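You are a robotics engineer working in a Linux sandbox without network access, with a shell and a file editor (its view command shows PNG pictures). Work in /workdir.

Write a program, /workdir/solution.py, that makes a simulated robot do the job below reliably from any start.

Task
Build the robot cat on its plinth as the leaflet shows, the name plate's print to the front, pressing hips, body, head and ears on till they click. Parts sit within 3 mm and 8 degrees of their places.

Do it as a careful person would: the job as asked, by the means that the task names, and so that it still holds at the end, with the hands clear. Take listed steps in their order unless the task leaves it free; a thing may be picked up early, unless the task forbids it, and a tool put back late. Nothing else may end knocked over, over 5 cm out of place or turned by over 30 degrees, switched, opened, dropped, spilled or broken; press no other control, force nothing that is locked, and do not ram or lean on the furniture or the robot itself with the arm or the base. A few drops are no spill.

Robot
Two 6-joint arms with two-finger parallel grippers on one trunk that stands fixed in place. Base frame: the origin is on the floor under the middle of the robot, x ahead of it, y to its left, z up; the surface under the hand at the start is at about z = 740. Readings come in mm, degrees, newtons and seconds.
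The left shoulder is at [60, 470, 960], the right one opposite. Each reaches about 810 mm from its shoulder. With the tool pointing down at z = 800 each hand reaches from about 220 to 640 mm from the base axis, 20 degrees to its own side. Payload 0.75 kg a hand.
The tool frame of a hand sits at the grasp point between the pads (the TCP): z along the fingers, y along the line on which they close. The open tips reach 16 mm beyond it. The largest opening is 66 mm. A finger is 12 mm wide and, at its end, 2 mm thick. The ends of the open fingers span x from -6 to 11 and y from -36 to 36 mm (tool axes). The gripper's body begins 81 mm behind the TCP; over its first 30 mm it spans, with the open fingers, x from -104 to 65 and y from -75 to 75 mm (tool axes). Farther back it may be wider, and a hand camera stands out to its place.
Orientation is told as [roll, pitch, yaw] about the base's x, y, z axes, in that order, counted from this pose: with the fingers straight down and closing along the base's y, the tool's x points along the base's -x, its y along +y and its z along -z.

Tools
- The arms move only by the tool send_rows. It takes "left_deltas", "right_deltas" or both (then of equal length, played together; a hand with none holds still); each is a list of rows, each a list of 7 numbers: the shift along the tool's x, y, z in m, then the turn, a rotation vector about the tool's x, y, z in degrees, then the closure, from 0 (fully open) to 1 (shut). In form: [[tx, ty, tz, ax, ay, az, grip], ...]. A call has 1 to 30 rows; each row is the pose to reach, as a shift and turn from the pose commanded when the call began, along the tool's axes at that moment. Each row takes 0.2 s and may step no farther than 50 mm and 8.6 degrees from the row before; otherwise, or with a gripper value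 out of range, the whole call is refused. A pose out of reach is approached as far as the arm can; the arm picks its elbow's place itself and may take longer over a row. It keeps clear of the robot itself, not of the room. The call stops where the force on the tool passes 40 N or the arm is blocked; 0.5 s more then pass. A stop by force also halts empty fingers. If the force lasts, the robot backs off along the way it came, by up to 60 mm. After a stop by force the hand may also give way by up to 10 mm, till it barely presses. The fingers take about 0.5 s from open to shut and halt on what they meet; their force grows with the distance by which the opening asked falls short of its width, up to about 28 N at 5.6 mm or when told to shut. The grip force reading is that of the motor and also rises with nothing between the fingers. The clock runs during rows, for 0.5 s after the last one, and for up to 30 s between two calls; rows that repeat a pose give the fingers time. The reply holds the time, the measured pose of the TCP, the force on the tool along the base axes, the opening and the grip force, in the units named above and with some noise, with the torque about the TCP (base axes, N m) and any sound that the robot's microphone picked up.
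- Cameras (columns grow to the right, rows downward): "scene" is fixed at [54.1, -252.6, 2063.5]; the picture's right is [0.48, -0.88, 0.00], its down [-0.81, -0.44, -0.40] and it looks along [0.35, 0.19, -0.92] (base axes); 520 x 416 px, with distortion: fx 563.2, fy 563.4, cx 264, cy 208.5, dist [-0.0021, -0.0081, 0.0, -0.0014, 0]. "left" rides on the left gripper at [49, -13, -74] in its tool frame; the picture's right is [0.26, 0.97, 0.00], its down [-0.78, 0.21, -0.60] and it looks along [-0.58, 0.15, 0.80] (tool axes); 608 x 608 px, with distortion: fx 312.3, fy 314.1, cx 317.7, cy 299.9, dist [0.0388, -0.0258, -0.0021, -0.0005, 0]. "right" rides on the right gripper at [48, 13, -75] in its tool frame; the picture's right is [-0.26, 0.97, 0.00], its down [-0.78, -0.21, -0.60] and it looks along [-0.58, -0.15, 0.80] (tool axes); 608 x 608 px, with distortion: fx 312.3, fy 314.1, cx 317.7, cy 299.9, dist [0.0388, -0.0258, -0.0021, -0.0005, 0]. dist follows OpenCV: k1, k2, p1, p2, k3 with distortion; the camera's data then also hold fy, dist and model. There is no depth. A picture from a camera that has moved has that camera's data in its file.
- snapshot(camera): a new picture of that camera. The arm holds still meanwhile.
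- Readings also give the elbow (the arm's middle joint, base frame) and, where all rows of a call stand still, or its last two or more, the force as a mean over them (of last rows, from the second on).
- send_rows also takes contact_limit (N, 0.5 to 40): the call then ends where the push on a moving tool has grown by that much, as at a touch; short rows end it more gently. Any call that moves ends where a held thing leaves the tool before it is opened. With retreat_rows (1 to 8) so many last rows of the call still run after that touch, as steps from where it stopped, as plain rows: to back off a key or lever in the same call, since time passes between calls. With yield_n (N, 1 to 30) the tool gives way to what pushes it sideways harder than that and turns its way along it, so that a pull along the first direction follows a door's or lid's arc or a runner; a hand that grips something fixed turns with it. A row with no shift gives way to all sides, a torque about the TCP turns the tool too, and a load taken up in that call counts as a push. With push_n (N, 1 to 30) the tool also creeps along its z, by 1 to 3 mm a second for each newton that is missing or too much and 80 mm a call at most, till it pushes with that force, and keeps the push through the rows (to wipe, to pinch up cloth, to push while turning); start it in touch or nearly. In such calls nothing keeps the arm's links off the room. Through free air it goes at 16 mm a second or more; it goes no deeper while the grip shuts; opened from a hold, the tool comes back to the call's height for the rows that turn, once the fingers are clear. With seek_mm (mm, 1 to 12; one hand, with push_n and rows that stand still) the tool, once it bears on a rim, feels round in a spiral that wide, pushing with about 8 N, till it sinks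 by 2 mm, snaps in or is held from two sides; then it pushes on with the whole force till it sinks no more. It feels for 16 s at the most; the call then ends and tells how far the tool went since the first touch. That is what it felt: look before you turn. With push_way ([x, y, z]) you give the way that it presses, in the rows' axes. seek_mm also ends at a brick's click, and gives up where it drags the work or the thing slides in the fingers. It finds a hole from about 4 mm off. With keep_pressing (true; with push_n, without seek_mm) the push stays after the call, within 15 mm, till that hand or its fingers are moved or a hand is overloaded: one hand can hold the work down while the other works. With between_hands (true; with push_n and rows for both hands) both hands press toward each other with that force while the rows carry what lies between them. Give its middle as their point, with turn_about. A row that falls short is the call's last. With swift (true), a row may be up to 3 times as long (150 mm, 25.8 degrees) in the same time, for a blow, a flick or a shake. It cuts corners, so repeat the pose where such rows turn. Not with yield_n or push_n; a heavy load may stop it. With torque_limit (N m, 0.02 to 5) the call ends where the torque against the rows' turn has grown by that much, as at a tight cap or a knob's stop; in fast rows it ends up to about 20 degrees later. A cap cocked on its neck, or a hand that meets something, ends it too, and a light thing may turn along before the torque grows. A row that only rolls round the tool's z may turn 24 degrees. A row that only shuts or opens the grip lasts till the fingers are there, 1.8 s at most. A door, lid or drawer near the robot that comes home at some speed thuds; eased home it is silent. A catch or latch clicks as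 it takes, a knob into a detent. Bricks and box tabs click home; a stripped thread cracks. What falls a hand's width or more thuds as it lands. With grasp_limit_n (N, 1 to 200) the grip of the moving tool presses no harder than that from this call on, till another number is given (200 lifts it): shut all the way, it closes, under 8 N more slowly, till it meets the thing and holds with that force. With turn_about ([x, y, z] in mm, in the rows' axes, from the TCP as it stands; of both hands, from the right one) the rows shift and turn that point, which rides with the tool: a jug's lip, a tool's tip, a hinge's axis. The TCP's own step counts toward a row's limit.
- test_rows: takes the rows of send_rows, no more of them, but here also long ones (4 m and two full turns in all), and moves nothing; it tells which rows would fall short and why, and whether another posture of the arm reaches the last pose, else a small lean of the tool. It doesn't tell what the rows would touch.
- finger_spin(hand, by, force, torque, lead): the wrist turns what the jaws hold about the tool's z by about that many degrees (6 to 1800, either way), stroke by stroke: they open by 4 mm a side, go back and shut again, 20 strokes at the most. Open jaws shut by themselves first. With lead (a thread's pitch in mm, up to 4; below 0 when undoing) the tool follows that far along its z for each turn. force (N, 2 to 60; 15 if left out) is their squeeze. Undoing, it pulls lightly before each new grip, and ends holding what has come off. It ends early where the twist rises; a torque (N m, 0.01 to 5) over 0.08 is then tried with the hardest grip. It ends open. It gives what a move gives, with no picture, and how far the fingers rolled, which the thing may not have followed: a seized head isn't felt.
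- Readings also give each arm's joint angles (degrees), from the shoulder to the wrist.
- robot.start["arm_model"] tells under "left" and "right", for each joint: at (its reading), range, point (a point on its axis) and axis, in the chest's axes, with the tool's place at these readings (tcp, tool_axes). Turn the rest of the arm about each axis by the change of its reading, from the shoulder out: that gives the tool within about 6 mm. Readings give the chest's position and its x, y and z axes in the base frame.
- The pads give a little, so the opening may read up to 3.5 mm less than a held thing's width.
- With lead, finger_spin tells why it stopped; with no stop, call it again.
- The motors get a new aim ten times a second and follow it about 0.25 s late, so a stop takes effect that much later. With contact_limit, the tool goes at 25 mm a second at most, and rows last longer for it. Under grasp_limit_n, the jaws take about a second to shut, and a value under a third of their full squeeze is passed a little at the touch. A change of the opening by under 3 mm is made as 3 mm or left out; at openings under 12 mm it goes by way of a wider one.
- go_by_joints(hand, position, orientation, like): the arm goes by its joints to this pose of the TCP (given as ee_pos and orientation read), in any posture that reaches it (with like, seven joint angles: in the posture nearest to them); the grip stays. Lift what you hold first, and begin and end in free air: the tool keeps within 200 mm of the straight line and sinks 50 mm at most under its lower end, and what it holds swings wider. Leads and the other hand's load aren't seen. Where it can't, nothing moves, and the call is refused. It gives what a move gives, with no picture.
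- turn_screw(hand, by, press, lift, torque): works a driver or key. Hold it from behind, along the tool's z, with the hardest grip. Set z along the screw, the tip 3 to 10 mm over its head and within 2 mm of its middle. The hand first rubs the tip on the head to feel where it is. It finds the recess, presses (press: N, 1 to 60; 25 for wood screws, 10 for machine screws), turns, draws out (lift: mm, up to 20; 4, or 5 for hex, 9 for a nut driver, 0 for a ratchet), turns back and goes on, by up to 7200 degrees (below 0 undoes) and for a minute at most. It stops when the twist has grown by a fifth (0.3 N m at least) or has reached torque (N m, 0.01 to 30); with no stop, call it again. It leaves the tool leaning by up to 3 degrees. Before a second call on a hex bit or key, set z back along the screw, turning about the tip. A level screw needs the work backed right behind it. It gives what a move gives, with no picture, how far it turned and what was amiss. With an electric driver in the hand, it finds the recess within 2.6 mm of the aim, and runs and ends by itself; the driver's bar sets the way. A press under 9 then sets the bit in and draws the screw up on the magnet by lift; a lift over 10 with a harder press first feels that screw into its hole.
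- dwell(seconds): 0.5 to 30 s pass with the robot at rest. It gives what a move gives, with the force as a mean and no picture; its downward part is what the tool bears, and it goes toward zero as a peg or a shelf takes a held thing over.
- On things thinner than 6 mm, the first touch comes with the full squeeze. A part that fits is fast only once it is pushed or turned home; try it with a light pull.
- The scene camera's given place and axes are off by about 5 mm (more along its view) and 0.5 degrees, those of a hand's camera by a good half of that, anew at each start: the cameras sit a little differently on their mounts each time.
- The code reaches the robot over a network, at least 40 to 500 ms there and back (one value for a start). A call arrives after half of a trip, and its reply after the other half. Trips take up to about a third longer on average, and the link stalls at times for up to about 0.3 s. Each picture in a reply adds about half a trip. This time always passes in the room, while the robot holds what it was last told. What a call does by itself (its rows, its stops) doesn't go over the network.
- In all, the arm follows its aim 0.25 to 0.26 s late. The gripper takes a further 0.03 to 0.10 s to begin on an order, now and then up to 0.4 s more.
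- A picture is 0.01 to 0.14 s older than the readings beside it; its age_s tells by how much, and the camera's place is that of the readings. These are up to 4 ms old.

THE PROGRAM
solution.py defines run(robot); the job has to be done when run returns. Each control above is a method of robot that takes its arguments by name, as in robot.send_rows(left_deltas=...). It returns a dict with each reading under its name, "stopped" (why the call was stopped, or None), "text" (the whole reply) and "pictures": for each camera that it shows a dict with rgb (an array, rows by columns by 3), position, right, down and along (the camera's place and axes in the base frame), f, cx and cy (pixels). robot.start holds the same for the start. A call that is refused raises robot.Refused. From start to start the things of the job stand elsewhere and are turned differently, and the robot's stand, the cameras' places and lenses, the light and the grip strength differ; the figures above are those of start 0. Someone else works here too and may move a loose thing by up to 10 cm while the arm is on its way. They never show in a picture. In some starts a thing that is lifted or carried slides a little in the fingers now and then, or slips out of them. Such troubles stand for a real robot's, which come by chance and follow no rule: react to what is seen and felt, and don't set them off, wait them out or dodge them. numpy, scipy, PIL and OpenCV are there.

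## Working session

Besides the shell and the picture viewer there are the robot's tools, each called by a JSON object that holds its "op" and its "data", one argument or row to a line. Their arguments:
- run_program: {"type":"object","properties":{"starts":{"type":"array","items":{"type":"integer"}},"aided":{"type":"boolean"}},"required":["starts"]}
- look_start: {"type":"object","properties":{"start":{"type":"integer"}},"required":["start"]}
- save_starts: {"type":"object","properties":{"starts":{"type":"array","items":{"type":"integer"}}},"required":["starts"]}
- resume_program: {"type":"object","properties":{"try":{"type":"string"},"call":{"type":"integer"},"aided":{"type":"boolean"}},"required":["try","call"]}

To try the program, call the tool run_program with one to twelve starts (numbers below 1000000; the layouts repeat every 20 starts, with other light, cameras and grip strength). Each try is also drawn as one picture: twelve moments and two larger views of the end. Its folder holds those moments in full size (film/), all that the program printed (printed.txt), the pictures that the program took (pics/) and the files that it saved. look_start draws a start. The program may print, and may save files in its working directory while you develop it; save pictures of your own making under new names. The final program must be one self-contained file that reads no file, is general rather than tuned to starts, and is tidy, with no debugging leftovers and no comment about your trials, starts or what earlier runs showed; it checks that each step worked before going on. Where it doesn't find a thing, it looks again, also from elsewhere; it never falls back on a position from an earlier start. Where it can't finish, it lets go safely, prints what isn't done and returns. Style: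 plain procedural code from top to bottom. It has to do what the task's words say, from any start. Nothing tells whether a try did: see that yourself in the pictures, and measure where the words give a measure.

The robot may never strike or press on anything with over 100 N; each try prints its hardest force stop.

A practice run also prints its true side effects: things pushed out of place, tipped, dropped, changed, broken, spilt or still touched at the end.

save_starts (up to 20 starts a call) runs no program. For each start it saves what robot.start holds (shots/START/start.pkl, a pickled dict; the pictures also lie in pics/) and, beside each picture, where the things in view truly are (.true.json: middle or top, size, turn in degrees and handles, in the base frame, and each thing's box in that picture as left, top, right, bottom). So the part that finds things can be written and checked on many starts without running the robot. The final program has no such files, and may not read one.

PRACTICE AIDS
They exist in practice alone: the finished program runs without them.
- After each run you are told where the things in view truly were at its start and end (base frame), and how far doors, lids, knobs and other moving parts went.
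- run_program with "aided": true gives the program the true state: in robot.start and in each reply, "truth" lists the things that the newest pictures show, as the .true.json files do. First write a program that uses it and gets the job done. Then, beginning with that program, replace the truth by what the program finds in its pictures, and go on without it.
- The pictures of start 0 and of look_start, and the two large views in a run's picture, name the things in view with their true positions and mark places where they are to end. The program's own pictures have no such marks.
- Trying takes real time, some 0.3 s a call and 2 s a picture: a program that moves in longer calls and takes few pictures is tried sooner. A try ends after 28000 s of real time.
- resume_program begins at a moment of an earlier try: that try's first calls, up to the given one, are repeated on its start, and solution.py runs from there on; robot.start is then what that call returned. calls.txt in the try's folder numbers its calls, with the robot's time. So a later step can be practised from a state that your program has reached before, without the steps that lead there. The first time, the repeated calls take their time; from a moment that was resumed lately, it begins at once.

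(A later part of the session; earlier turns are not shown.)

```bash
cd /workdir && cat src/a_head.py src/b_arm.py src/c_solids.py src/d_parts.py
```

```text
"""Builds the robot cat on its plinth with two arms.

Lengths are in mm, angles in degrees, poses are 4 x 4 matrices in the base frame.
A part's own frame sits in the middle of its underside: x to the right as seen
from the front, y to the back, z up.
"""
import itertools
import time

import cv2
import numpy as np
from scipy.spatial import ConvexHull

TABLE = 740.0
UP = np.array([0.0, 0.0, 1.0])


# ---------------------------------------------------------------- poses

def shift(x, y, z):
    T = np.eye(4)
    T[:3, 3] = x, y, z
    return T


def turn(axis, degrees):
    c, s = np.cos(np.radians(degrees)), np.sin(np.radians(degrees))
    i, j = (axis + 1) % 3, (axis + 2) % 3
    T = np.eye(4)
    T[i, i] = T[j, j] = c
    T[i, j], T[j, i] = -s, s
    return T


def frame(x, y, z, origin):
    T = np.eye(4)
    T[:3] = np.array([x, y, z, origin]).T
    return T


def inverse(T):
    V = np.eye(4)
    V[:3, :3] = T[:3, :3].T
    V[:3, 3] = -T[:3, 3] @ T[:3, :3]
    return V


def apply(T, points):
    return np.asarray(points, float) @ T[:3, :3].T + T[:3, 3]


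def unit(v):
    return v / (np.linalg.norm(v, axis=-1, keepdims=True) + 1e-12)


def motion(step, pivot):
    """The shift step[:3] with the rotation vector step[3:] about a pivot."""
    T = np.eye(4)
    T[:3, :3] = cv2.Rodrigues(np.radians(np.asarray(step[3:], float)))[0]
    T[:3, 3] = pivot - T[:3, :3] @ pivot + step[:3]
    return T


def step_to(A, B):
    """Shift and rotation vector that take pose A to pose B."""
    R = B[:3, :3] @ A[:3, :3].T
    return np.r_[B[:3, 3] - A[:3, 3], np.degrees(cv2.Rodrigues(R)[0].ravel())]


def wrap(degrees):
    return (degrees + 180.0) % 360.0 - 180.0


def heading(v):
    return np.degrees(np.arctan2(v[1], v[0]))


# ---------------------------------------------------------------- arm kinematics

HANDS = ("left", "right")
SIDE = {"left": 1.0, "right": -1.0}
OTHER = {"left": "right", "right": "left"}
UPPER_ARM, CRANK, FOREARM, HAND_LENGTH = 300.0, 59.55, 300.0, 199.75
SHOULDER = {"left": np.array([60.0, 470.0, 960.0]), "right": np.array([60.0, -470.0, 960.0])}


def links(hand, q):
    """The frames of the six joints and of the tool."""
    s = -SIDE[hand]
    frames = [shift(*SHOULDER[hand]) @ turn(2, s * q[0])]
    for step in (turn(1, q[1]), shift(CRANK, 0, UPPER_ARM) @ turn(1, q[2]), shift(0, 0, FOREARM) @ turn(2, s * q[3]),
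                 turn(1, q[4]), turn(2, s * q[5]), shift(0, 0, HAND_LENGTH)):
        frames.append(frames[-1] @ step)
    return frames


def joints_for(hand, T):
    """Joint angles of an ideal arm for one tool pose or an array of them; nan where out of reach."""
    s, R = -SIDE[hand], T[..., :3, :3]
    wrist = T[..., :3, 3] - R[..., 2] * HAND_LENGTH - SHOULDER[hand]
    a, d = np.hypot(UPPER_ARM, CRANK), np.linalg.norm(wrist, axis=-1)
    d = np.where((d < a + FOREARM) & (d > 50), d, np.nan)
    swing = np.arctan2(wrist[..., 1], wrist[..., 0])
    lean = np.arccos(wrist[..., 2] / d) - np.arccos((a * a + d * d - FOREARM ** 2) / (2 * a * d))
    bend = np.pi - np.arccos((a * a + FOREARM ** 2 - d * d) / (2 * a * FOREARM))
    crank = np.arctan2(CRANK, UPPER_ARM)
    z = np.stack([np.cos(swing) * np.sin(lean + bend), np.sin(swing) * np.sin(lean + bend), np.cos(lean + bend)], -1)
    y = np.stack([-np.sin(swing), np.cos(swing), 0 * swing], -1)
    M = np.stack([np.cross(y, z), y, z], -2) @ R
    return np.degrees(np.stack([s * swing, lean - crank, bend + crank, s * np.arctan2(M[..., 1, 2], M[..., 0, 2]),
                                np.arccos(np.clip(M[..., 2, 2], -1, 1)),
                                s * np.arctan2(M[..., 2, 1], -M[..., 2, 0])], -1))


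# ---------------------------------------------------------------- solid models

PRINT, RED, ORANGE, BRASS, GREEN, BLUE, WHITE, GREY, DARK, STEEL = range(10)
SIGNS = np.array(list(itertools.product((-1.0, 1.0), repeat=3)))
WAYS = unit(np.array([w for w in itertools.product((-1.0, 0.0, 1.0), repeat=3) if any(w)]))


def block(x, y, z, width, depth, height, radius=0.0):
    """Corner points of a block with rounded edges whose underside's middle is x, y, z."""
    a, b = (g.ravel() for g in np.meshgrid(*[np.radians([0, 22.5, 45, 67.5, 90])] * 2))
    corner = np.c_[np.cos(a) * np.cos(b), np.sin(a) * np.cos(b), np.sin(b)][:21 if radius else 1]
    corner = (corner - 1) * radius + np.array([width, depth, height]) / 2
    return (SIGNS[:, None] * corner).reshape(-1, 3) + [x, y, z + height / 2]


def ball(x, y, z, radius):
    return block(x, y, z - radius, 2 * radius, 2 * radius, 2 * radius, radius - 0.01)


def peg(x, y, z, width, depth, height, bevel, lead):
    """A square peg that narrows by bevel a side over its last lead."""
    return np.vstack([block(x, y, z, width, depth, height - lead),
                      block(x, y, z + 1, width - 2 * bevel, depth - 2 * bevel, height - 1)])


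def loop(axis, middle, first, second, radius=0.0):
    """Points round a rounded rectangle that lies across an axis."""
    points = []
    for quarter, (u, v) in enumerate(((1, 1), (-1, 1), (-1, -1), (1, -1))):
        for a in np.radians(90 * quarter + np.linspace(0, 90, 7 if radius else 1)):
            flat = [u * (first / 2 - radius) + radius * np.cos(a), v * (second / 2 - radius) + radius * np.sin(a)]
            points.append(np.insert(flat, axis, 0.0) + middle)
    return np.array(points)


def circle(axis, middle, diameter):
    return loop(axis, middle, diameter, diameter, diameter / 2)


def box(pose, low, high):
    """An obstacle: the way into its frame, and its half sizes."""
    low, high = np.asarray(low, float), np.asarray(high, float)
    return inverse(pose @ shift(*(low + high) / 2)), (high - low) / 2


def surface_dots(solids, marks, count=300):
    """Evenly spread points of the unprinted surface, with normals as long as the area that each stands for."""
    hulls = [ConvexHull(cloud) for _, cloud in solids]
    corners = np.vstack([hull.points[hull.simplices] for hull in hulls])
    normals = np.vstack([hull.equations[:, :3] for hull in hulls])
    area = np.cumsum(np.linalg.norm(np.cross(corners[:, 1] - corners[:, 0], corners[:, 2] - corners[:, 0]), axis=1)) / 2
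    k = np.searchsorted(area, (np.arange(count) + 0.5) / count * area[-1])
    dots = np.einsum("ni,nij->nj", np.random.default_rng(0).dirichlet([1, 1, 1], count), corners[k])
    bare = np.ones(count, bool)
    for _, line in marks:
        bare &= ((dots < line.min(0) - 0.5) | (dots > line.max(0) + 0.5)).any(1)
    return dots[bare], normals[k][bare] * area[-1] / count


def make_model(solids, marks=()):
    """Edges and faces of convex solids (colour, points), and of lines on them (normal, points)."""
    edges, bodies, points = [], [], []
    for owner, (colour, cloud) in enumerate(solids):
        hull, first = ConvexHull(cloud), sum(map(len, points))
        normals = hull.equations[:, :3]
        i, k = np.nonzero(hull.neighbors > np.arange(len(normals))[:, None])
        j = hull.neighbors[i, k]
        fold = (normals[i] * normals[j]).sum(1)
        ends = [hull.simplices[i, (k + n) % 3] + first for n in (1, 2)]
        edges.append(np.c_[ends[0], ends[1], normals[i], normals[j], fold < 0.9,
                           np.tile([colour, owner], (len(i), 1))][fold < 0.99999])
        planes = np.unique(hull.equations.round(4), axis=0)
        if len(planes) > 30:
            planes = np.c_[WAYS, -(cloud @ WAYS.T).max(0)]
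        middle = (cloud.min(0) + cloud.max(0)) / 2
        slant = min((turn(0, angle) for angle in (0, -30)), key=lambda T: np.ptp(cloud @ T[:3, :3], axis=0).prod())
        bodies.append(dict(colour=colour, points=cloud[hull.vertices], planes=planes, middle=middle, slant=slant,
                           radius=np.linalg.norm(cloud - middle, axis=1).max()))
        points.append(cloud)
    for normal, line in marks:
        ends = np.arange(len(line)) + sum(map(len, points))
        edges.append(np.c_[ends, np.roll(ends, 1), np.tile([*normal, *normal, 1, PRINT, -1], (len(line), 1))])
        points.append(line)
    edges, paint = np.vstack(edges), solids[0][0]
    dots, facing = surface_dots([solid for solid in solids if solid[0] == paint], marks)
    return dict(points=np.vstack(points), solids=bodies, ends=edges[:, :2].astype(int), one=edges[:, 2:5],
                other=edges[:, 5:8], sharp=edges[:, 8] > 0, colour=edges[:, 9].astype(int),
                owner=edges[:, 10].astype(int), paint=paint, dots=dots, facing=facing, middle=dots.mean(0))


def square_to(z):
    """A frame with this z axis."""
    x = np.eye(3)[np.argmin(np.abs(z))]
    x = unit(x - z * (x @ z))
    return frame(x, np.cross(z, x), z, np.zeros(3))


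def rests(model):
    """The ways in which a model can lie on the table, upright first, with its middle over the origin."""
    points, found = model["points"] - model["middle"], []
    faces = ConvexHull(points).equations
    for up in [UP] + list(-faces[np.argsort(-faces[:, 3]), :3]):
        level = apply(inverse(square_to(up)), points)
        height = -level[:, 2].min()
        rocked = -(level @ unit(circle(2, UP, 0.3)).T).min(0)
        if not found or rocked.min() > height - 0.02 and all(T[2, :3] @ up < 0.97 for T in found):
            found.append(shift(0, 0, TABLE + height) @ inverse(square_to(up)) @ shift(*-model["middle"]))
    return found


# ---------------------------------------------------------------- the kit and the gripper

FRONT = (0, -1, 0)
INNER_EAR = np.array([[x, -9, z] for x, z in ((-9, 3.2), (9, 3.2), (9, 10), (0, 27.6), (-9, 10))])
MODELS = {
    "plinth": make_model(
        [(DARK, block(0, 0, 2, 150, 128, 20, 3)), (DARK, block(0, 0, 0, 120, 100, 2)),
         (DARK, block(0, -49, 22, 40, 6, 8))] + [(STEEL, peg(x, 8, 22, 8, 8, 61, 1.3, 2.4)) for x in (-22, 22)]),
    "head": make_model(
        [(ORANGE, block(0, 0, 0, 76, 52, 54, 7.3))] + [(ORANGE, peg(x, 0, 54, 8, 8, 9, 1.5, 2.3)) for x in (-20, 20)],
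        [(FRONT, loop(1, [0, -26, 25.7], 60.2, 38.2, 11.4)), (-UP, loop(2, [0, 0, 0], 12.6, 12.6))]
        + [(FRONT, circle(1, [x, -26, 30], 10.3)) for x in (-13.8, 13.8)]),
    "hips": make_model(
        [(BLUE, block(0, 0, 0, 78, 44, 22, 4.1)), (BLUE, peg(0, 0, 22, 24, 12, 14, 2, 3)),
         (BLUE, block(0, 34, 0, 22, 36, 7, 2)), (BLUE, peg(0, 40, 7, 8, 8, 14, 1.5, 2.4)),
         (STEEL, np.vstack([circle(1, [0, y, 11], 11.5) for y in (-22, -23.5)]))]),
    "boot": make_model(
        [(RED, block(0, 0, 0, 36, 52, 22, 5.2))] + [(WHITE, ball(x, -23.5, 10, 4)) for x in (-9, 0, 9)],
        [(UP, loop(2, [0, 10, 22], 8.6, 8.6)), (-UP, loop(2, [0, 10, 0], 8.6, 8.6))]),
    "collar": make_model(
        [(GREEN, block(0, 0, 0, 44, 40, 10, 3)), (STEEL, ball(0, -23.5, 5, 4.8))],
        [(UP, loop(2, [0, 0, 10], 12.6, 12.6)), (-UP, loop(2, [0, 0, 0], 12.6, 12.6))]),
    "plate": make_model(
        [(BRASS, block(0, 0, 0, 56, 16, 17.8))],
        [(FRONT, loop(1, [-8.6, -8, 8.4], 11.3, 9.3)), (FRONT, loop(1, [7.1, -8, 8.4], 13.8, 9.3)),
         (-UP, loop(2, [0, 0, 0], 40.6, 6.6))]),
    "arm": make_model(
        [(ORANGE, block(0, 0, 0, 22, 28, 56, 3)),
         (STEEL, np.vstack([circle(0, [x, 0, 43.7], 16) for x in (11, 11.9)]))],
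        [((-1, 0, 0), loop(0, [-11, 0, 23.9], 5.6, 47.8))]),
    "tail": make_model(
        [(ORANGE, block(0, 0, 0, 22, 22, 20, 3.1)),
         (ORANGE, np.vstack([circle(2, [0, -2.6, z], 11) for z in (19, 40.8)])),
         (ORANGE, np.vstack([circle(2, [0, 0, 0], 1) * [11, 12.8, 1] + end for end in ([0, -2.6, 40.8], [0, 13.4, 67.2])])),
         (WHITE, ball(0, 13.4, 67.2, 7))]),
    "ear": make_model(
        [(ORANGE, np.vstack([block(0, 0, 0, 26, 18, 10.2), block(0, 0, 1, 3.1, 18, 33)]))],
        [(FRONT, INNER_EAR)]),
    "body": make_model(
        [(WHITE, block(0, 0, 0, 66, 48, 62, 4.1)), (WHITE, peg(0, 0, 62, 12, 12, 24, 2, 3))]
        + [(WHITE, peg(x, 0, 16, 4, 12, 34, 1, 3)) for x in (-39, 39)],
        [(FRONT, loop(1, [0, -24, 29.7], 46, 40, 5)), (FRONT, circle(1, [-7.8, -24, 34.2], 21.5)),
         (FRONT, loop(1, [0, -24, 16.7], 37, 5))]),
    "leg": make_model(
        [(GREY, np.vstack([circle(2, [0, 0, z], 25) for z in (0, 26)]))],
        [(UP, circle(2, [0, 0, 26], 12)), (-UP, circle(2, [0, 0, 0], 12))]),
}
# Prints, holes and trimmings that tell which way round a part lies: the way each faces, and its outline.
TRIMS = {
    "head": [(FRONT, loop(1, [0, -26, 25.7], 60.2, 38.2, 11.4))],
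    "boot": [(UP, loop(2, [0, 10, 22], 8.6, 8.6)), (-UP, loop(2, [0, 10, 0], 8.6, 8.6)),
             (FRONT, loop(1, [0, -26.5, 10], 25, 7))],
    "collar": [(unit(FRONT + UP), ball(0, -24, 5, 4.2))],
    "plate": [(FRONT, loop(1, [0, -8, 8.4], 29, 9.5)), (-UP, loop(2, [0, 0, 0], 40.6, 6.6))],
    "arm": [((1, 0, 0), circle(0, [11.9, 0, 43.7], 16)), ((-1, 0, 0), loop(0, [-11, 0, 23.9], 5.6, 47.8))],
    "ear": [(FRONT, INNER_EAR)],
    "body": [(FRONT, loop(1, [0, -24, 29.7], 46, 40, 5))],
}
RESTS = {kind: rests(model)[:2 if kind == "leg" else None] for kind, model in MODELS.items()}

# The leaflet's steps: each part with its seat in the plinth's frame.
STEPS = [("plate", shift(0, -49, 22)), ("boot", shift(-22, -2, 22)), ("boot", shift(22, -2, 22)),
         ("leg", shift(-22, 8, 44)), ("leg", shift(22, 8, 44)), ("hips", shift(0, 8, 70)), ("tail", shift(0, 48, 77)),
         ("body", shift(0, 8, 92)), ("arm", shift(-44.4, 8, 94) @ turn(2, 180)), ("arm", shift(44.4, 8, 94)),
         ("collar", shift(0, 8, 154)), ("head", shift(0, 8, 164)), ("ear", shift(-20, 8, 218)), ("ear", shift(20, 8, 218))]
# What each part goes onto, how far above its seat it meets that and where it hangs clear of it, and which parts click.
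BEARER = dict(plate="plinth", boot="plinth", leg="plinth", hips="plinth", tail="hips", body="hips", arm="body",
              collar="body", head="body", ear="head")
DEPTH = dict(plate=9, boot=61, leg=39, hips=13, tail=14, body=14, arm=48, collar=24, head=14, ear=9)
HOVER = {kind: depth + (26 if kind == "arm" else 16) for kind, depth in DEPTH.items()}
CLICKS = ("hips", "body", "head", "ear")

# Where a part can be pinched: the point, the line along which the fingers close, the width there, and a cost.
WIDE, DEEP, HIGH = np.eye(3)
HOLDS = {
    "plinth": [((x, 8, 50), turn(2, yaw)[:3, 1], width, cost) for x in (-22, 22) for yaw, width, cost in
               ((0, 8, 0), (30, 11, 3), (-30, 11, 3), (60, 11, 4), (-60, 11, 4), (90, 8, 2))] + [((0, 12, 42), WIDE, 52, 1)],
    "plate": [((0, 0, 10), DEEP, 16, 0), ((0, 0, 10), WIDE, 56, 3), ((0, 0, 9), HIGH, 18, 1)],
    "boot": [((0, 0, 12), DEEP, 52, 0), ((0, 6, 12), WIDE, 36, 0), ((0, -8, 11), HIGH, 22, 0)],
    "leg": [((0, 0, 14), DEEP, 25, 0), ((0, 0, 14), WIDE, 25, 0)],
    "hips": [((0, 0, 32), DEEP, 12, 0), ((0, 0, 32), WIDE, 24, 0), ((0, 0, 17), DEEP, 44, 0.5),
             ((-25, 0, 11), DEEP, 44, 4), ((25, 0, 11), DEEP, 44, 4), ((0, -14, 11), HIGH, 22, 4)],
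    "tail": [((0, 0, 11), WIDE, 22, 0), ((0, 0, 11), DEEP, 22, 0), ((0, -2.6, 31), WIDE, 11, 2),
             ((0, -2.6, 31), DEEP, 11, 2)],
    "body": [((0, 0, 48), DEEP, 48, 0), ((0, 0, 34), DEEP, 48, 0.3), ((0, 0, 72), WIDE, 12, 1), ((0, 0, 72), DEEP, 12, 1)],
    "arm": [((2, 0, 32), DEEP, 28, 0), ((2, 0, 44), DEEP, 28, 0.5), ((0, 0, 30), WIDE, 22, 1)],
    "collar": [((0, 0, 8), WIDE, 44, 0), ((-14, 0, 8), DEEP, 40, 2), ((14, 0, 8), DEEP, 40, 2),
               ((0, 0, 5), WIDE, 44, 2)],
    "head": [((0, 0, 36), DEEP, 52, 0), ((0, 0, 63), WIDE, 48, 3), ((0, 0, 27), DEEP, 52, 2),
             ((0, -17, 27), HIGH, 54, 2), ((0, 17, 27), HIGH, 54, 2)],
    "ear": [((0, 0, 13), DEEP, 18, 0), ((0, 0, 9), WIDE, 26, 2)],
}

# One finger's cross sections from its tip on: z, the span in x, and the span outward from the gap.
FINGER = np.array([[16, -1.72, 8.24, 0, 1.8], [-30, -17.69, 17.55, 4.28, 21.56], [-50, -23, 28, 6, 25],
                   [-62, -23, 22, 7, 27], [-81, -23, 22, 7, 27]])
PAD = np.array([3.0, 0.0, 10.5])
WIDEST = 66.0
# Rail, hand camera, camera housing and wrist, as boxes in the tool's frame.
HOUSING = [((-28, -75, -111), (28, 75, -81)), ((20, -28, -105), (66, 28, -64)), ((-104, -25, -135), (-20, 25, -81)),
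           ((-135, -25, -165), (-40, 25, -111)), ((-40, -40, -235), (40, 40, -111))]


def finger_points(sections, side, gap):
    return np.array([[x, side * (y + gap / 2), z] for z, *spans in sections for x in spans[:2] for y in spans[2:]])


def box_points(low, high, spacing):
    """A grid of points on the faces of a box."""
    lines = [np.linspace(a, b, int(np.ceil((b - a) / spacing)) + 1) for a, b in zip(low, high)]
    points = np.array(list(itertools.product(*lines)))
    return points[((points == low) | (points == high)).any(1)]


def gripper_probes():
    """Points of the shut gripper, the way each goes as it opens, and the room that each needs around it."""
    heights = np.array([16, 10, 3, -5, -15, -27, -40, -52, -68])
    sections = np.array([np.interp(-heights, -FINGER[:, 0], column) for column in FINGER.T]).T
    rows = [[x, side * y, z, side / 2, (16 - z) / 30] for side in (-1, 1) for z, x0, x1, y0, y1 in sections
            for x in np.linspace(x0, x1, 2 + int((x1 - x0) / 13)) for y in (y0, y1)]
    rows += [[*point, 0, 4] for low, high in HOUSING for point in box_points(low, high, 30)]
    rows = np.array(rows)
    return rows[:, :3], rows[:, 3:4] * [0, 1, 0], rows[:, 4]


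PROBES, PROBE_WAYS, PROBE_ROOM = gripper_probes()
```

```bash
cd /workdir && cat src/e_vision.py src/f_robot.py
```

```text
# ---------------------------------------------------------------- fitting models to pictures

# Direction of each colour in the plane of log(R / G) and log(B / G), its spread and its least strength.
HUES = {RED: (-3, 20, 0.2), ORANGE: (-55, 16, 0.18), BRASS: (-79, 14, 0.2), GREEN: (-135, 14, 0.4), BLUE: (128, 28, 0.12)}
# Place of each plain colour in that plane, and the span of its brightness.
PLAINS = {WHITE: (0.0, -0.07, 75, 400), GREY: (-0.02, 0.01, 55, 400), DARK: (0.0, 0.03, -50, 190)}
TABLE_TINT = np.exp([-0.23, 0.0, -0.14])
CONTRAST = np.array([[0.33, 0.34, 0.33], [1.1, -1.1, 0.0], [-0.4, -0.4, 0.8]], np.float32)


def white_balance(picture):
    """The gains that undo the colour cast of a camera, judged by the green of the table."""
    rgb = np.reshape(picture["rgb"], (-1, 3)) + 8.0
    tint = rgb / rgb[:, 1:2]
    green = (tint[:, 0] < 0.97) & (tint[:, 0] * tint[:, 2] < 0.85) & (rgb[:, 1] > 70)
    return TABLE_TINT / np.median(tint[green], 0) if green.mean() > 0.1 else np.ones(3)


def likeness(view, rgb, colour):
    """How well pixels match a colour, from 0 to 1."""
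    if colour in (PRINT, STEEL):
        return np.ones(rgb.shape[:-1], np.float32)
    g = rgb[..., 1] + 8
    a, b = (np.log((rgb[..., k] + 8) * view["gains"][k] / g) for k in (0, 2))
    if colour in HUES:
        hue, spread, least = HUES[colour]
        off = np.abs(wrap(np.degrees(np.arctan2(b, a)) - hue))
        return np.clip((spread - off) / 8 + 0.5, 0, 1) * np.clip((np.hypot(a, b) - least) / 0.12 + 0.5, 0, 1)
    red, blue, low, high = PLAINS[colour]
    plain = np.clip((0.15 - np.hypot(a - red, b - blue)) / 0.08 + 0.5, 0, 1)
    return plain * np.clip(np.minimum(g - low, high - g) / 30 + 0.5, 0, 1)


def project(view, points):
    """Pixels of points that are given in the camera's frame."""
    z = np.maximum(points[..., 2], 1.0)
    x, y = points[..., 0] / z, points[..., 1] / z
    k1, k2, p1, p2 = view["dist"][:4]
    r = np.minimum(x * x + y * y, 2.0)
    grow = 1 + k1 * r + k2 * r * r + 2 * p1 * np.clip(y, -2, 2) + 2 * p2 * np.clip(x, -2, 2)
    return np.stack([(x * grow + p2 * r) * view["f"] + view["cx"], (y * grow + p1 * r) * view["fy"] + view["cy"]], -1)


def sample(image, pixels):
    at = np.clip(pixels + 0.5, 0, np.array(image.shape[1::-1]) - 1).astype(int)
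    return image[at[..., 1], at[..., 0]]


def edge_points(model, eye, spacing):
    """Points along the outline and the creases of a model as an eye in its frame sees them."""
    a, b = model["points"][model["ends"].T]
    front, back = (((eye - a) * model[side]).sum(1) for side in ("one", "other"))
    rim = (front > 0) != (back > 0)
    away = np.linalg.norm((a + b) / 2 - eye, axis=1)
    shown = rim | (model["sharp"] & (np.minimum(front, back) > 0.12 * away))
    length = np.linalg.norm(np.cross(b - a, a - eye), axis=1) / away ** 2 * shown
    total = np.cumsum(length)
    at = np.arange(spacing / 2, total[-1], spacing)
    k = np.searchsorted(total, at)
    points = b[k] + (a[k] - b[k]) * ((total[k] - at) / length[k])[:, None]
    out = unit(np.cross(b[k] - a[k], points - eye))
    out *= np.where((out * (model["one"][k] + model["other"][k])).sum(1) < 0, -1.0, 1.0)[:, None]
    return dict(points=points, out=out, colour=np.where(rim[k], model["colour"][k], PRINT),
                owner=model["owner"][k], edge=k)


def crossings(model, eye, points):
    """For each solid of a model: the sight lines that meet it, and at what share of their length."""
    rays = points - eye
    ways = unit(rays)
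    for owner, solid in enumerate(model["solids"]):
        to = solid["middle"] - eye
        near = np.nonzero(to @ to - (ways @ to) ** 2 < solid["radius"] ** 2)[0]
        if len(near):
            planes = solid["planes"]
            rate = rays[near] @ planes[:, :3].T + 1e-9
            share = (-0.3 - planes[:, 3] - planes[:, :3] @ eye) / rate
            enter = np.where(rate < 0, share, 0.0).max(1)
            met = enter < np.where(rate > 0, share, np.inf).min(1)
            yield owner, near[met], enter[met]


def visible_edges(view, camera, items, poses, spacing):
    """The edge points of the measured items that no item hides."""
    eye, found = camera[:3, 3], []
    for number, (item, T) in enumerate(zip(items, poses)):
        if item["weight"]:
            e = edge_points(item["model"], apply(inverse(T), eye), spacing / view["f"])
            found.append(dict(e, points=apply(T, e["points"]), out=e["out"] @ T[:3, :3].T,
                              item=np.full(len(e["owner"]), number)))
    e = {key: np.concatenate([f[key] for f in found]) for key in found[0]}
    seen = apply(inverse(camera), e["points"])
    keep = (seen[:, 2] > 15) & sample(view["clear"], project(view, seen))
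    e = {key: value[keep] for key, value in e.items()}
    keep, e["backed"] = np.ones(len(e["item"]), bool), np.zeros(len(e["item"]), bool)
    for number, (item, T) in enumerate(zip(items, poses)):
        V = inverse(T)
        for owner, met, share in crossings(item["model"], apply(V, eye), apply(V, e["points"])):
            foreign = (e["item"][met] != number) | (e["owner"][met] != owner)
            keep[met[foreign & (share < 1)]] = False
            e["backed"][met[foreign & (e["colour"][met] == item["model"]["solids"][owner]["colour"])]] = True
    return {key: value[keep] for key, value in e.items()}


def find_edges(view, camera, e, reach):
    """Adds to edge points where the picture has edges across them, and how good those are."""
    V = inverse(camera)
    seen = apply(V, e["points"])
    pixels = project(view, seen)
    slope = np.stack([project(view, seen + 0.1 * V[:3, k]) - pixels for k in range(3)], -1) / 0.1
    along = unit(np.einsum("nij,nj->ni", slope, np.cross(e["out"], e["points"] - camera[:3, 3])))
    across = along[:, ::-1] * [1, -1]
    across *= np.sign(np.einsum("ni,nij,nj->n", across, slope, e["out"]) + 1e-9)[:, None]
    steps = np.arange(-reach - 3, reach + 4)
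    line = pixels[:, None] + steps[:, None] * across[:, None]
    rgb = sum(cv2.remap(view["image"], (line + side * along[:, None]).astype(np.float32), None, cv2.INTER_LINEAR,
                        borderMode=cv2.BORDER_REPLICATE).astype(np.float32) for side in (-1.5, 0, 1.5)) / 3
    change = np.linalg.norm((rgb[:, 3:-1] - rgb[:, 1:-3]) @ CONTRAST.T, axis=2)
    before, here, after = change[:, :-2], change[:, 1:-1], change[:, 2:]
    strength = (here / (0.07 * rgb[:, 3:-3].mean(2) + 4)) ** 2
    good = np.where((here > before) & (here >= after), strength / (1 + strength), 0.0)
    for colour in set(e["colour"]) - {PRINT, STEEL}:
        k = e["colour"] == colour
        like = likeness(view, rgb[k], colour)
        good[k] *= (0.25 + 0.75 * like[:, :-6]) * (1 - 0.75 * like[:, 6:] * ~e["backed"][k, None])
    good[(e["colour"] == PRINT) | (e["colour"] == STEEL) | e["backed"]] *= 0.6
    where = steps[3:-3] + np.clip((after - before) / np.maximum(4 * here - 2 * before - 2 * after, 1e-3), -0.5, 0.5)
    best = np.argsort(-good, axis=1)[:, :5]
    e.update(pixels=pixels, across=across, pull=np.einsum("ni,nij->nj", across, slope),
             where=np.take_along_axis(where, best, 1), good=np.take_along_axis(good, best, 1))


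def freedom(pivot, spread):
    """A rigid motion about a pivot: the usual sizes of its shifts and turns, or a matrix of such motions."""
    spread = np.asarray(spread, float)
    return np.array(pivot, float), np.diag(spread)[:, spread > 0] if spread.ndim == 1 else spread


def moved(thing, columns, x):
    T = thing["pose"]
    for name, (pivot, basis) in thing["free"].items():
        T = motion(basis @ x[columns[name]], pivot) @ T
    return T


def measure(views, items, columns, x, reach, spacing):
    """Edge findings in all views, with the pixels that they move by for each unknown."""
    poses, found = [moved(item, columns, x) for item in items], []
    for number, view in enumerate(views):
        camera = moved(view, columns, x)
        e = visible_edges(view, camera, items, poses, spacing)
        if not len(e["item"]):
            continue
        find_edges(view, camera, e, reach)
        rate = np.zeros((len(e["item"]), len(x)), np.float32)
        movers = [(item, e["item"] == k, 1) for k, item in enumerate(items) if item["weight"]]
        for thing, rows, sign in movers + [(view, e["item"] >= 0, -1)]:
            for name, (pivot, basis) in thing["free"].items():
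                lever, pull = e["points"][rows] - pivot - (basis @ x[columns[name]])[:3], e["pull"][rows]
                rate[rows, columns[name]] += sign * np.c_[pull, np.radians(np.cross(lever, pull))] @ basis
        found.append(dict(e, rate=rate, view=np.full(len(rate), number),
                          weight=np.array([item["weight"] for item in items])[e["item"]] * spacing / 12))
    return {key: np.concatenate([f[key] for f in found]) for key in found[0]} if found else None


def best_start(e, x, reach):
    """Among many likely changes of the unknowns, the one that puts the most points near edges."""
    bins = np.arange(-reach - 4, reach + 5)
    near = (e["good"][:, :, None] * np.exp(-(e["where"][:, :, None] - bins) ** 2 / 10)).max(1) * e["weight"][:, None]
    draws = np.random.default_rng(0).normal(size=(3, 300, len(x)))
    draws[:, 0] = 0
    best = np.zeros(len(x))
    for size, draw in zip((0.9, 0.5, 0.25), draws):
        tries = best + size * draw
        at = np.clip(e["rate"] @ tries.T - bins[0] + 0.5, 0, len(bins) - 1).astype(int)
        best = tries[np.argmax(np.take_along_axis(near, at, 1).sum(0) - 0.1 * ((x + tries) ** 2).sum(1))]
    return best


def fit(views, items, reach=12):
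    """Moves items and cameras within their freedoms till the models' edges lie on those in the views.

    Freedoms of the same name move together. Items of weight 0 only hide others.
    """
    sizes = {name: basis.shape[1] for thing in views + items for name, (_, basis) in thing["free"].items()}
    columns = {name: slice(end - sizes[name], end) for name, end in zip(sizes, np.cumsum(list(sizes.values())))}
    x = np.zeros(sum(sizes.values()))
    sure = np.eye(len(x))
    count, support = np.zeros((2, len(views), len(items)))
    rounds = [(reach, 6.0, (3.0, 2.5, 2.0, 2.0)), (7, 4.0, (2.5, 2.0, 1.5, 1.2)), (4, 3.0, (1.2, 1.0, 0.8, 0.8))]
    for number, (width, spacing, blurs) in enumerate(rounds if reach > 7 else rounds[1:]):
        e = measure(views, items, columns, x, width, spacing)
        if e is None:
            break
        change = best_start(e, x, width) if width > 7 and len(x) < 20 else np.zeros(len(x))
        for blur in blurs:
            miss = e["where"] - (e["rate"] @ change)[:, None]
            vote = e["good"] * np.exp(-miss ** 2 / (2 * blur ** 2))
            trust = e["weight"] / (vote.sum(1) + 0.12) / (0.6 * blur) ** 2
            sure = (e["rate"].T * (trust * vote.sum(1))) @ e["rate"] + np.eye(len(x))
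            change += np.linalg.solve(sure, e["rate"].T @ (trust * (vote * miss).sum(1)) - x - change)
        x = x + change
        hit = ((np.abs(e["where"] - (e["rate"] @ change)[:, None]) < 1.3) * e["good"]).max(1) > 0.15
        count[:], support[:] = 0, 0
        np.add.at(count, (e["view"], e["item"]), 1)
        np.add.at(support, (e["view"], e["item"]), hit)
    return dict(poses=[moved(item, columns, x) for item in items], count=count, support=support,
                cameras=[moved(view, columns, x) for view in views], sure=sure,
                x={name: x[where] for name, where in columns.items()})


# ---------------------------------------------------------------- driving the soft joints

JOINT_LOW = np.array([-60.0, -80.0, 24.0, -165.0, 10.0, -165.0])
JOINT_HIGH = np.array([110.0, 68.8, 160.0, 165.0, 120.0, 165.0])
JOINT_STOP = np.array([174.0, 69.8, 177.0, 174.0, 125.5, 174.0])
STIFFNESS = np.array([1.5, 3.0, 3.0, 1.5, 1.5, 0.5])
EMPTY = 3.0
# Link, mass in kg and centre of the arm's heavy pieces.
MASSES = [(1, 0.8, (20, 0, 200)), (2, 0.75, (0, 0, 180)), (4, 0.12, (0, 0, 45)), (6, 0.62, (-15, 0, -100))]
# By how much each joint misses its command: through friction, for each N m of weight, and always.
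# These are first guesses with their spreads; every free move improves them.
LAG = np.array([[0.17, 0, 0], [1.12, 0.2, 0], [0.43, 0.11, 0], [0.17, 0.7, 0], [0.26, 0.2, 0], [0.2, 0.3, 0]])
LAG_SPREAD = np.array([[0.06, 0, 0.03], [0.2, 0.06, 0.3], [0.12, 0.06, 0.3], [0.06, 0.3, 0.1], [0.08, 0.2, 0.15],
                       [0.08, 0.2, 0.05]])


def tool_reading(reply, hand):
    roll, pitch, yaw = reply[hand + "_orientation"]
    return shift(*reply[hand + "_ee_pos"]) @ turn(2, yaw) @ turn(1, pitch) @ turn(0, roll) @ turn(1, 180)


def camera_reading(picture):
    T = frame(picture["right"], picture["down"], picture["along"], picture["position"])
    u, _, v = np.linalg.svd(T[:3, :3])
    T[:3, :3] = u @ v
    return T


def new_arm(start, hand):
    """An arm's state. Its errors are those of its six joints, of its base and of its camera's mount."""
    tool = tool_reading(start, hand)
    q = joints_for(hand, tool)
    return dict(hand=hand, q=q, command=q, grip=0.0, gap=start[hand + "_finger_gap"],
                part=None, hold=None, width=0.0, origin=None, aloft=False,
                errors=np.zeros(18), mount=inverse(tool) @ camera_reading(start["pictures"][hand]),
                lag=LAG.copy(), lag_doubt=np.array([np.diag(spread ** 2) for spread in LAG_SPREAD]))


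def base_of(arm):
    return motion(arm["errors"][6:12], SHOULDER[arm["hand"]])


def tool_at(arm, q):
    return base_of(arm) @ links(arm["hand"], q + arm["errors"][:6])[-1]


def tool_of(arm):
    return tool_at(arm, arm["q"])


def eye_of(arm):
    return motion(arm["errors"][12:], arm["mount"][:3, 3]) @ arm["mount"]


def joints_to(arm, T):
    """The joint readings at which the tool truly has these poses."""
    return joints_for(arm["hand"], inverse(base_of(arm)) @ T) - arm["errors"][:6]


def in_range(q):
    return ((q > JOINT_LOW) & (q < JOINT_HIGH)).all(-1)


def torques(hand, q, loads):
    """Joint torques in N m from loads (link, point in its frame, force)."""
    frames, s = np.array(links(hand, q)), -SIDE[hand]
    axes = frames[np.arange(6), :3, [2, 1, 1, 2, 1, 2]] * np.array([s, 1, 1, s, 1, s])[:, None]
    return sum((np.cross(apply(frames[link], point) - frames[:6, :3, 3], force) * axes).sum(1) * (np.arange(6) <= link)
               for link, point, force in loads) / 1000


def lag_terms(arm, q, way):
    weight = torques(arm["hand"], q, [(link, centre, -9.81 * mass * UP) for link, mass, centre in MASSES])
    return np.c_[-way, weight, np.ones(6)]


def command_for(arm, q, way, push=(0, 0, 0)):
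    """The command that brings joints moving this way to q, with the finger pads pushing so."""
    give = torques(arm["hand"], q, [(6, PAD, np.array(push, float))]) / STIFFNESS
    return np.minimum(q - (lag_terms(arm, q, way) * arm["lag"]).sum(1) + give, JOINT_STOP)


def learn_lag(arm, way):
    """Improves the lag of the joints that have just moved freely."""
    for j, terms in enumerate(lag_terms(arm, arm["q"], way)):
        if abs(way[j]) == 1:
            doubt = arm["lag_doubt"][j]
            gain = doubt @ terms / (terms @ doubt @ terms + 0.14 ** 2)
            arm["lag"][j] += gain * np.clip(arm["q"][j] - arm["command"][j] - terms @ arm["lag"][j], -0.6, 0.6)
            doubt += np.diag(LAG_SPREAD[j] ** 2) / 300 - np.outer(gain, terms @ doubt)


def take_reading(arm, tool):
    q = joints_for(arm["hand"], tool)
    if np.isfinite(q).all():
        arm["q"] = q
    if arm["part"]:
        arm["part"]["pose"] = tool_of(arm) @ arm["hold"]


def listen(job, reply):
    job["clicked"] |= "snap" in reply["text"] or "click" in reply["text"]


def take_reply(job, reply):
    for hand, arm in job["arms"].items():
        arm.update(q=np.delete(reply[hand + "_joint angles"], 2), gap=reply[hand + "_finger_gap"])
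        take_reading(arm, tool_reading(reply, hand))
    listen(job, reply)


def fix_command(job, arm):
    """Rows count from the commanded pose, which is unsure at first and after a stop: sets it outright."""
    command = command_for(arm, arm["q"], np.zeros(6))
    T = links(arm["hand"], command)[-1] @ turn(1, 180)
    angles = np.degrees([np.arctan2(T[2, 1], T[2, 2]), -np.arcsin(T[2, 0]), np.arctan2(T[1, 0], T[0, 0])])
    reply = job["robot"].go_by_joints(hand=arm["hand"], position=T[:3, 3].tolist(), orientation=angles.tolist(),
                                      like=np.insert(arm["q"], 2, 0.0).tolist())
    take_reply(job, reply)
    arm["command"] = arm["q"] if reply["stopped"] else command


def send(job, arm, commands):
    """Plays joint commands, one a row unless they lie too far apart."""
    hand, rows = arm["hand"], []
    for a, b in zip([arm["command"]] + commands, commands):
        step = step_to(links(hand, a)[-1], links(hand, b)[-1])
        count = 1 + int(max(np.linalg.norm(step[:3]) / 46, np.linalg.norm(step[3:]) / 7.5))
        rows += list(np.linspace(a, b, count + 1)[1:])
    for first in range(0, len(rows), 22):
        back = inverse(links(hand, arm["command"])[-1])
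        steps = [step_to(np.eye(4), back @ links(hand, q)[-1]) for q in rows[first:first + 22]]
        deltas = [np.r_[step[:3] / 1000, step[3:], arm["grip"]].tolist() for step in steps]
        reply = job["robot"].send_rows(**{hand + "_deltas": deltas})
        arm["command"] = rows[first + len(steps) - 1]
        take_reply(job, reply)
        stopped = reply["stopped"] or "out of reach" in reply["text"]
        if stopped:
            arm["command"] = arm["q"]
            fix_command(job, arm)
        if arm["aloft"] and arm["gap"] < max(arm["width"] - 5, EMPTY):
            part, arm["part"], arm["aloft"] = arm["part"], None, False
            part["pose"] = None
            raise RuntimeError(f"the {part['kind']} has slipped out of the fingers")
        if stopped:
            raise RuntimeError(f"the {hand} arm was stopped short")


def follow(job, arm, path, push=None):
    """Takes the joints along a path, leading each by its friction. A push grows along it; without one the way is free."""
    last, way, commands = arm["q"], np.zeros(6), []
    for share, q in zip(np.linspace(0, 1, len(path) + 1)[1:], path):
        if not np.isfinite(q).all():
            raise RuntimeError(f"the {arm['hand']} arm cannot reach that far")
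        new_way = np.clip(way + (q - last) / 0.2, -1, 1)
        if abs(new_way[1] - way[1]) > 0.8:
            commands.append(command_for(arm, last, new_way))
        commands.append(command_for(arm, q, new_way, np.zeros(3) if push is None else share * push))
        last, way = q, new_way
    far = np.abs(path[-1] - arm["q"]) > 0.5
    send(job, arm, commands)
    if push is None:
        learn_lag(arm, way * far)


def straight(arm, start, end, pace):
    """The joint path of a straight move, at so many mm a row."""
    step = step_to(start, end)
    count = 1 + int(max(np.linalg.norm(step[:3]), 5 * np.linalg.norm(step[3:])) / pace)
    return [joints_to(arm, motion(step * share, start[:3, 3]) @ start) for share in np.linspace(0, 1, count + 1)[1:]]


def move(job, arm, goal, pace=12.0, push=None):
    follow(job, arm, straight(arm, tool_of(arm), goal, pace), push)


def settle(job, arm, goal, within):
    """Moves to a pose, corrects till the readings are that near to it, and returns how far off they end."""
    for tries_left in range(5, -1, -1):
        miss = np.linalg.norm(step_to(tool_of(arm), goal) * [1, 1, 0.5, 0.7, 0.7, 0.7])
        if miss < within or not tries_left:
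            return miss
        move(job, arm, goal)


def bear_down(job, arm, force):
    """Lets the motors push the tool straight down from where it is. Some of the force goes into their friction."""
    send(job, arm, list(np.linspace(arm["command"], command_for(arm, arm["q"], np.zeros(6), -force * UP), 4)[[1, 2, 3, 3]]))


def set_gap(job, arm, gap):
    arm["grip"] = float(np.clip(1 - gap / WIDEST, 0, 1))
    send(job, arm, [arm["command"]] * 3)
```

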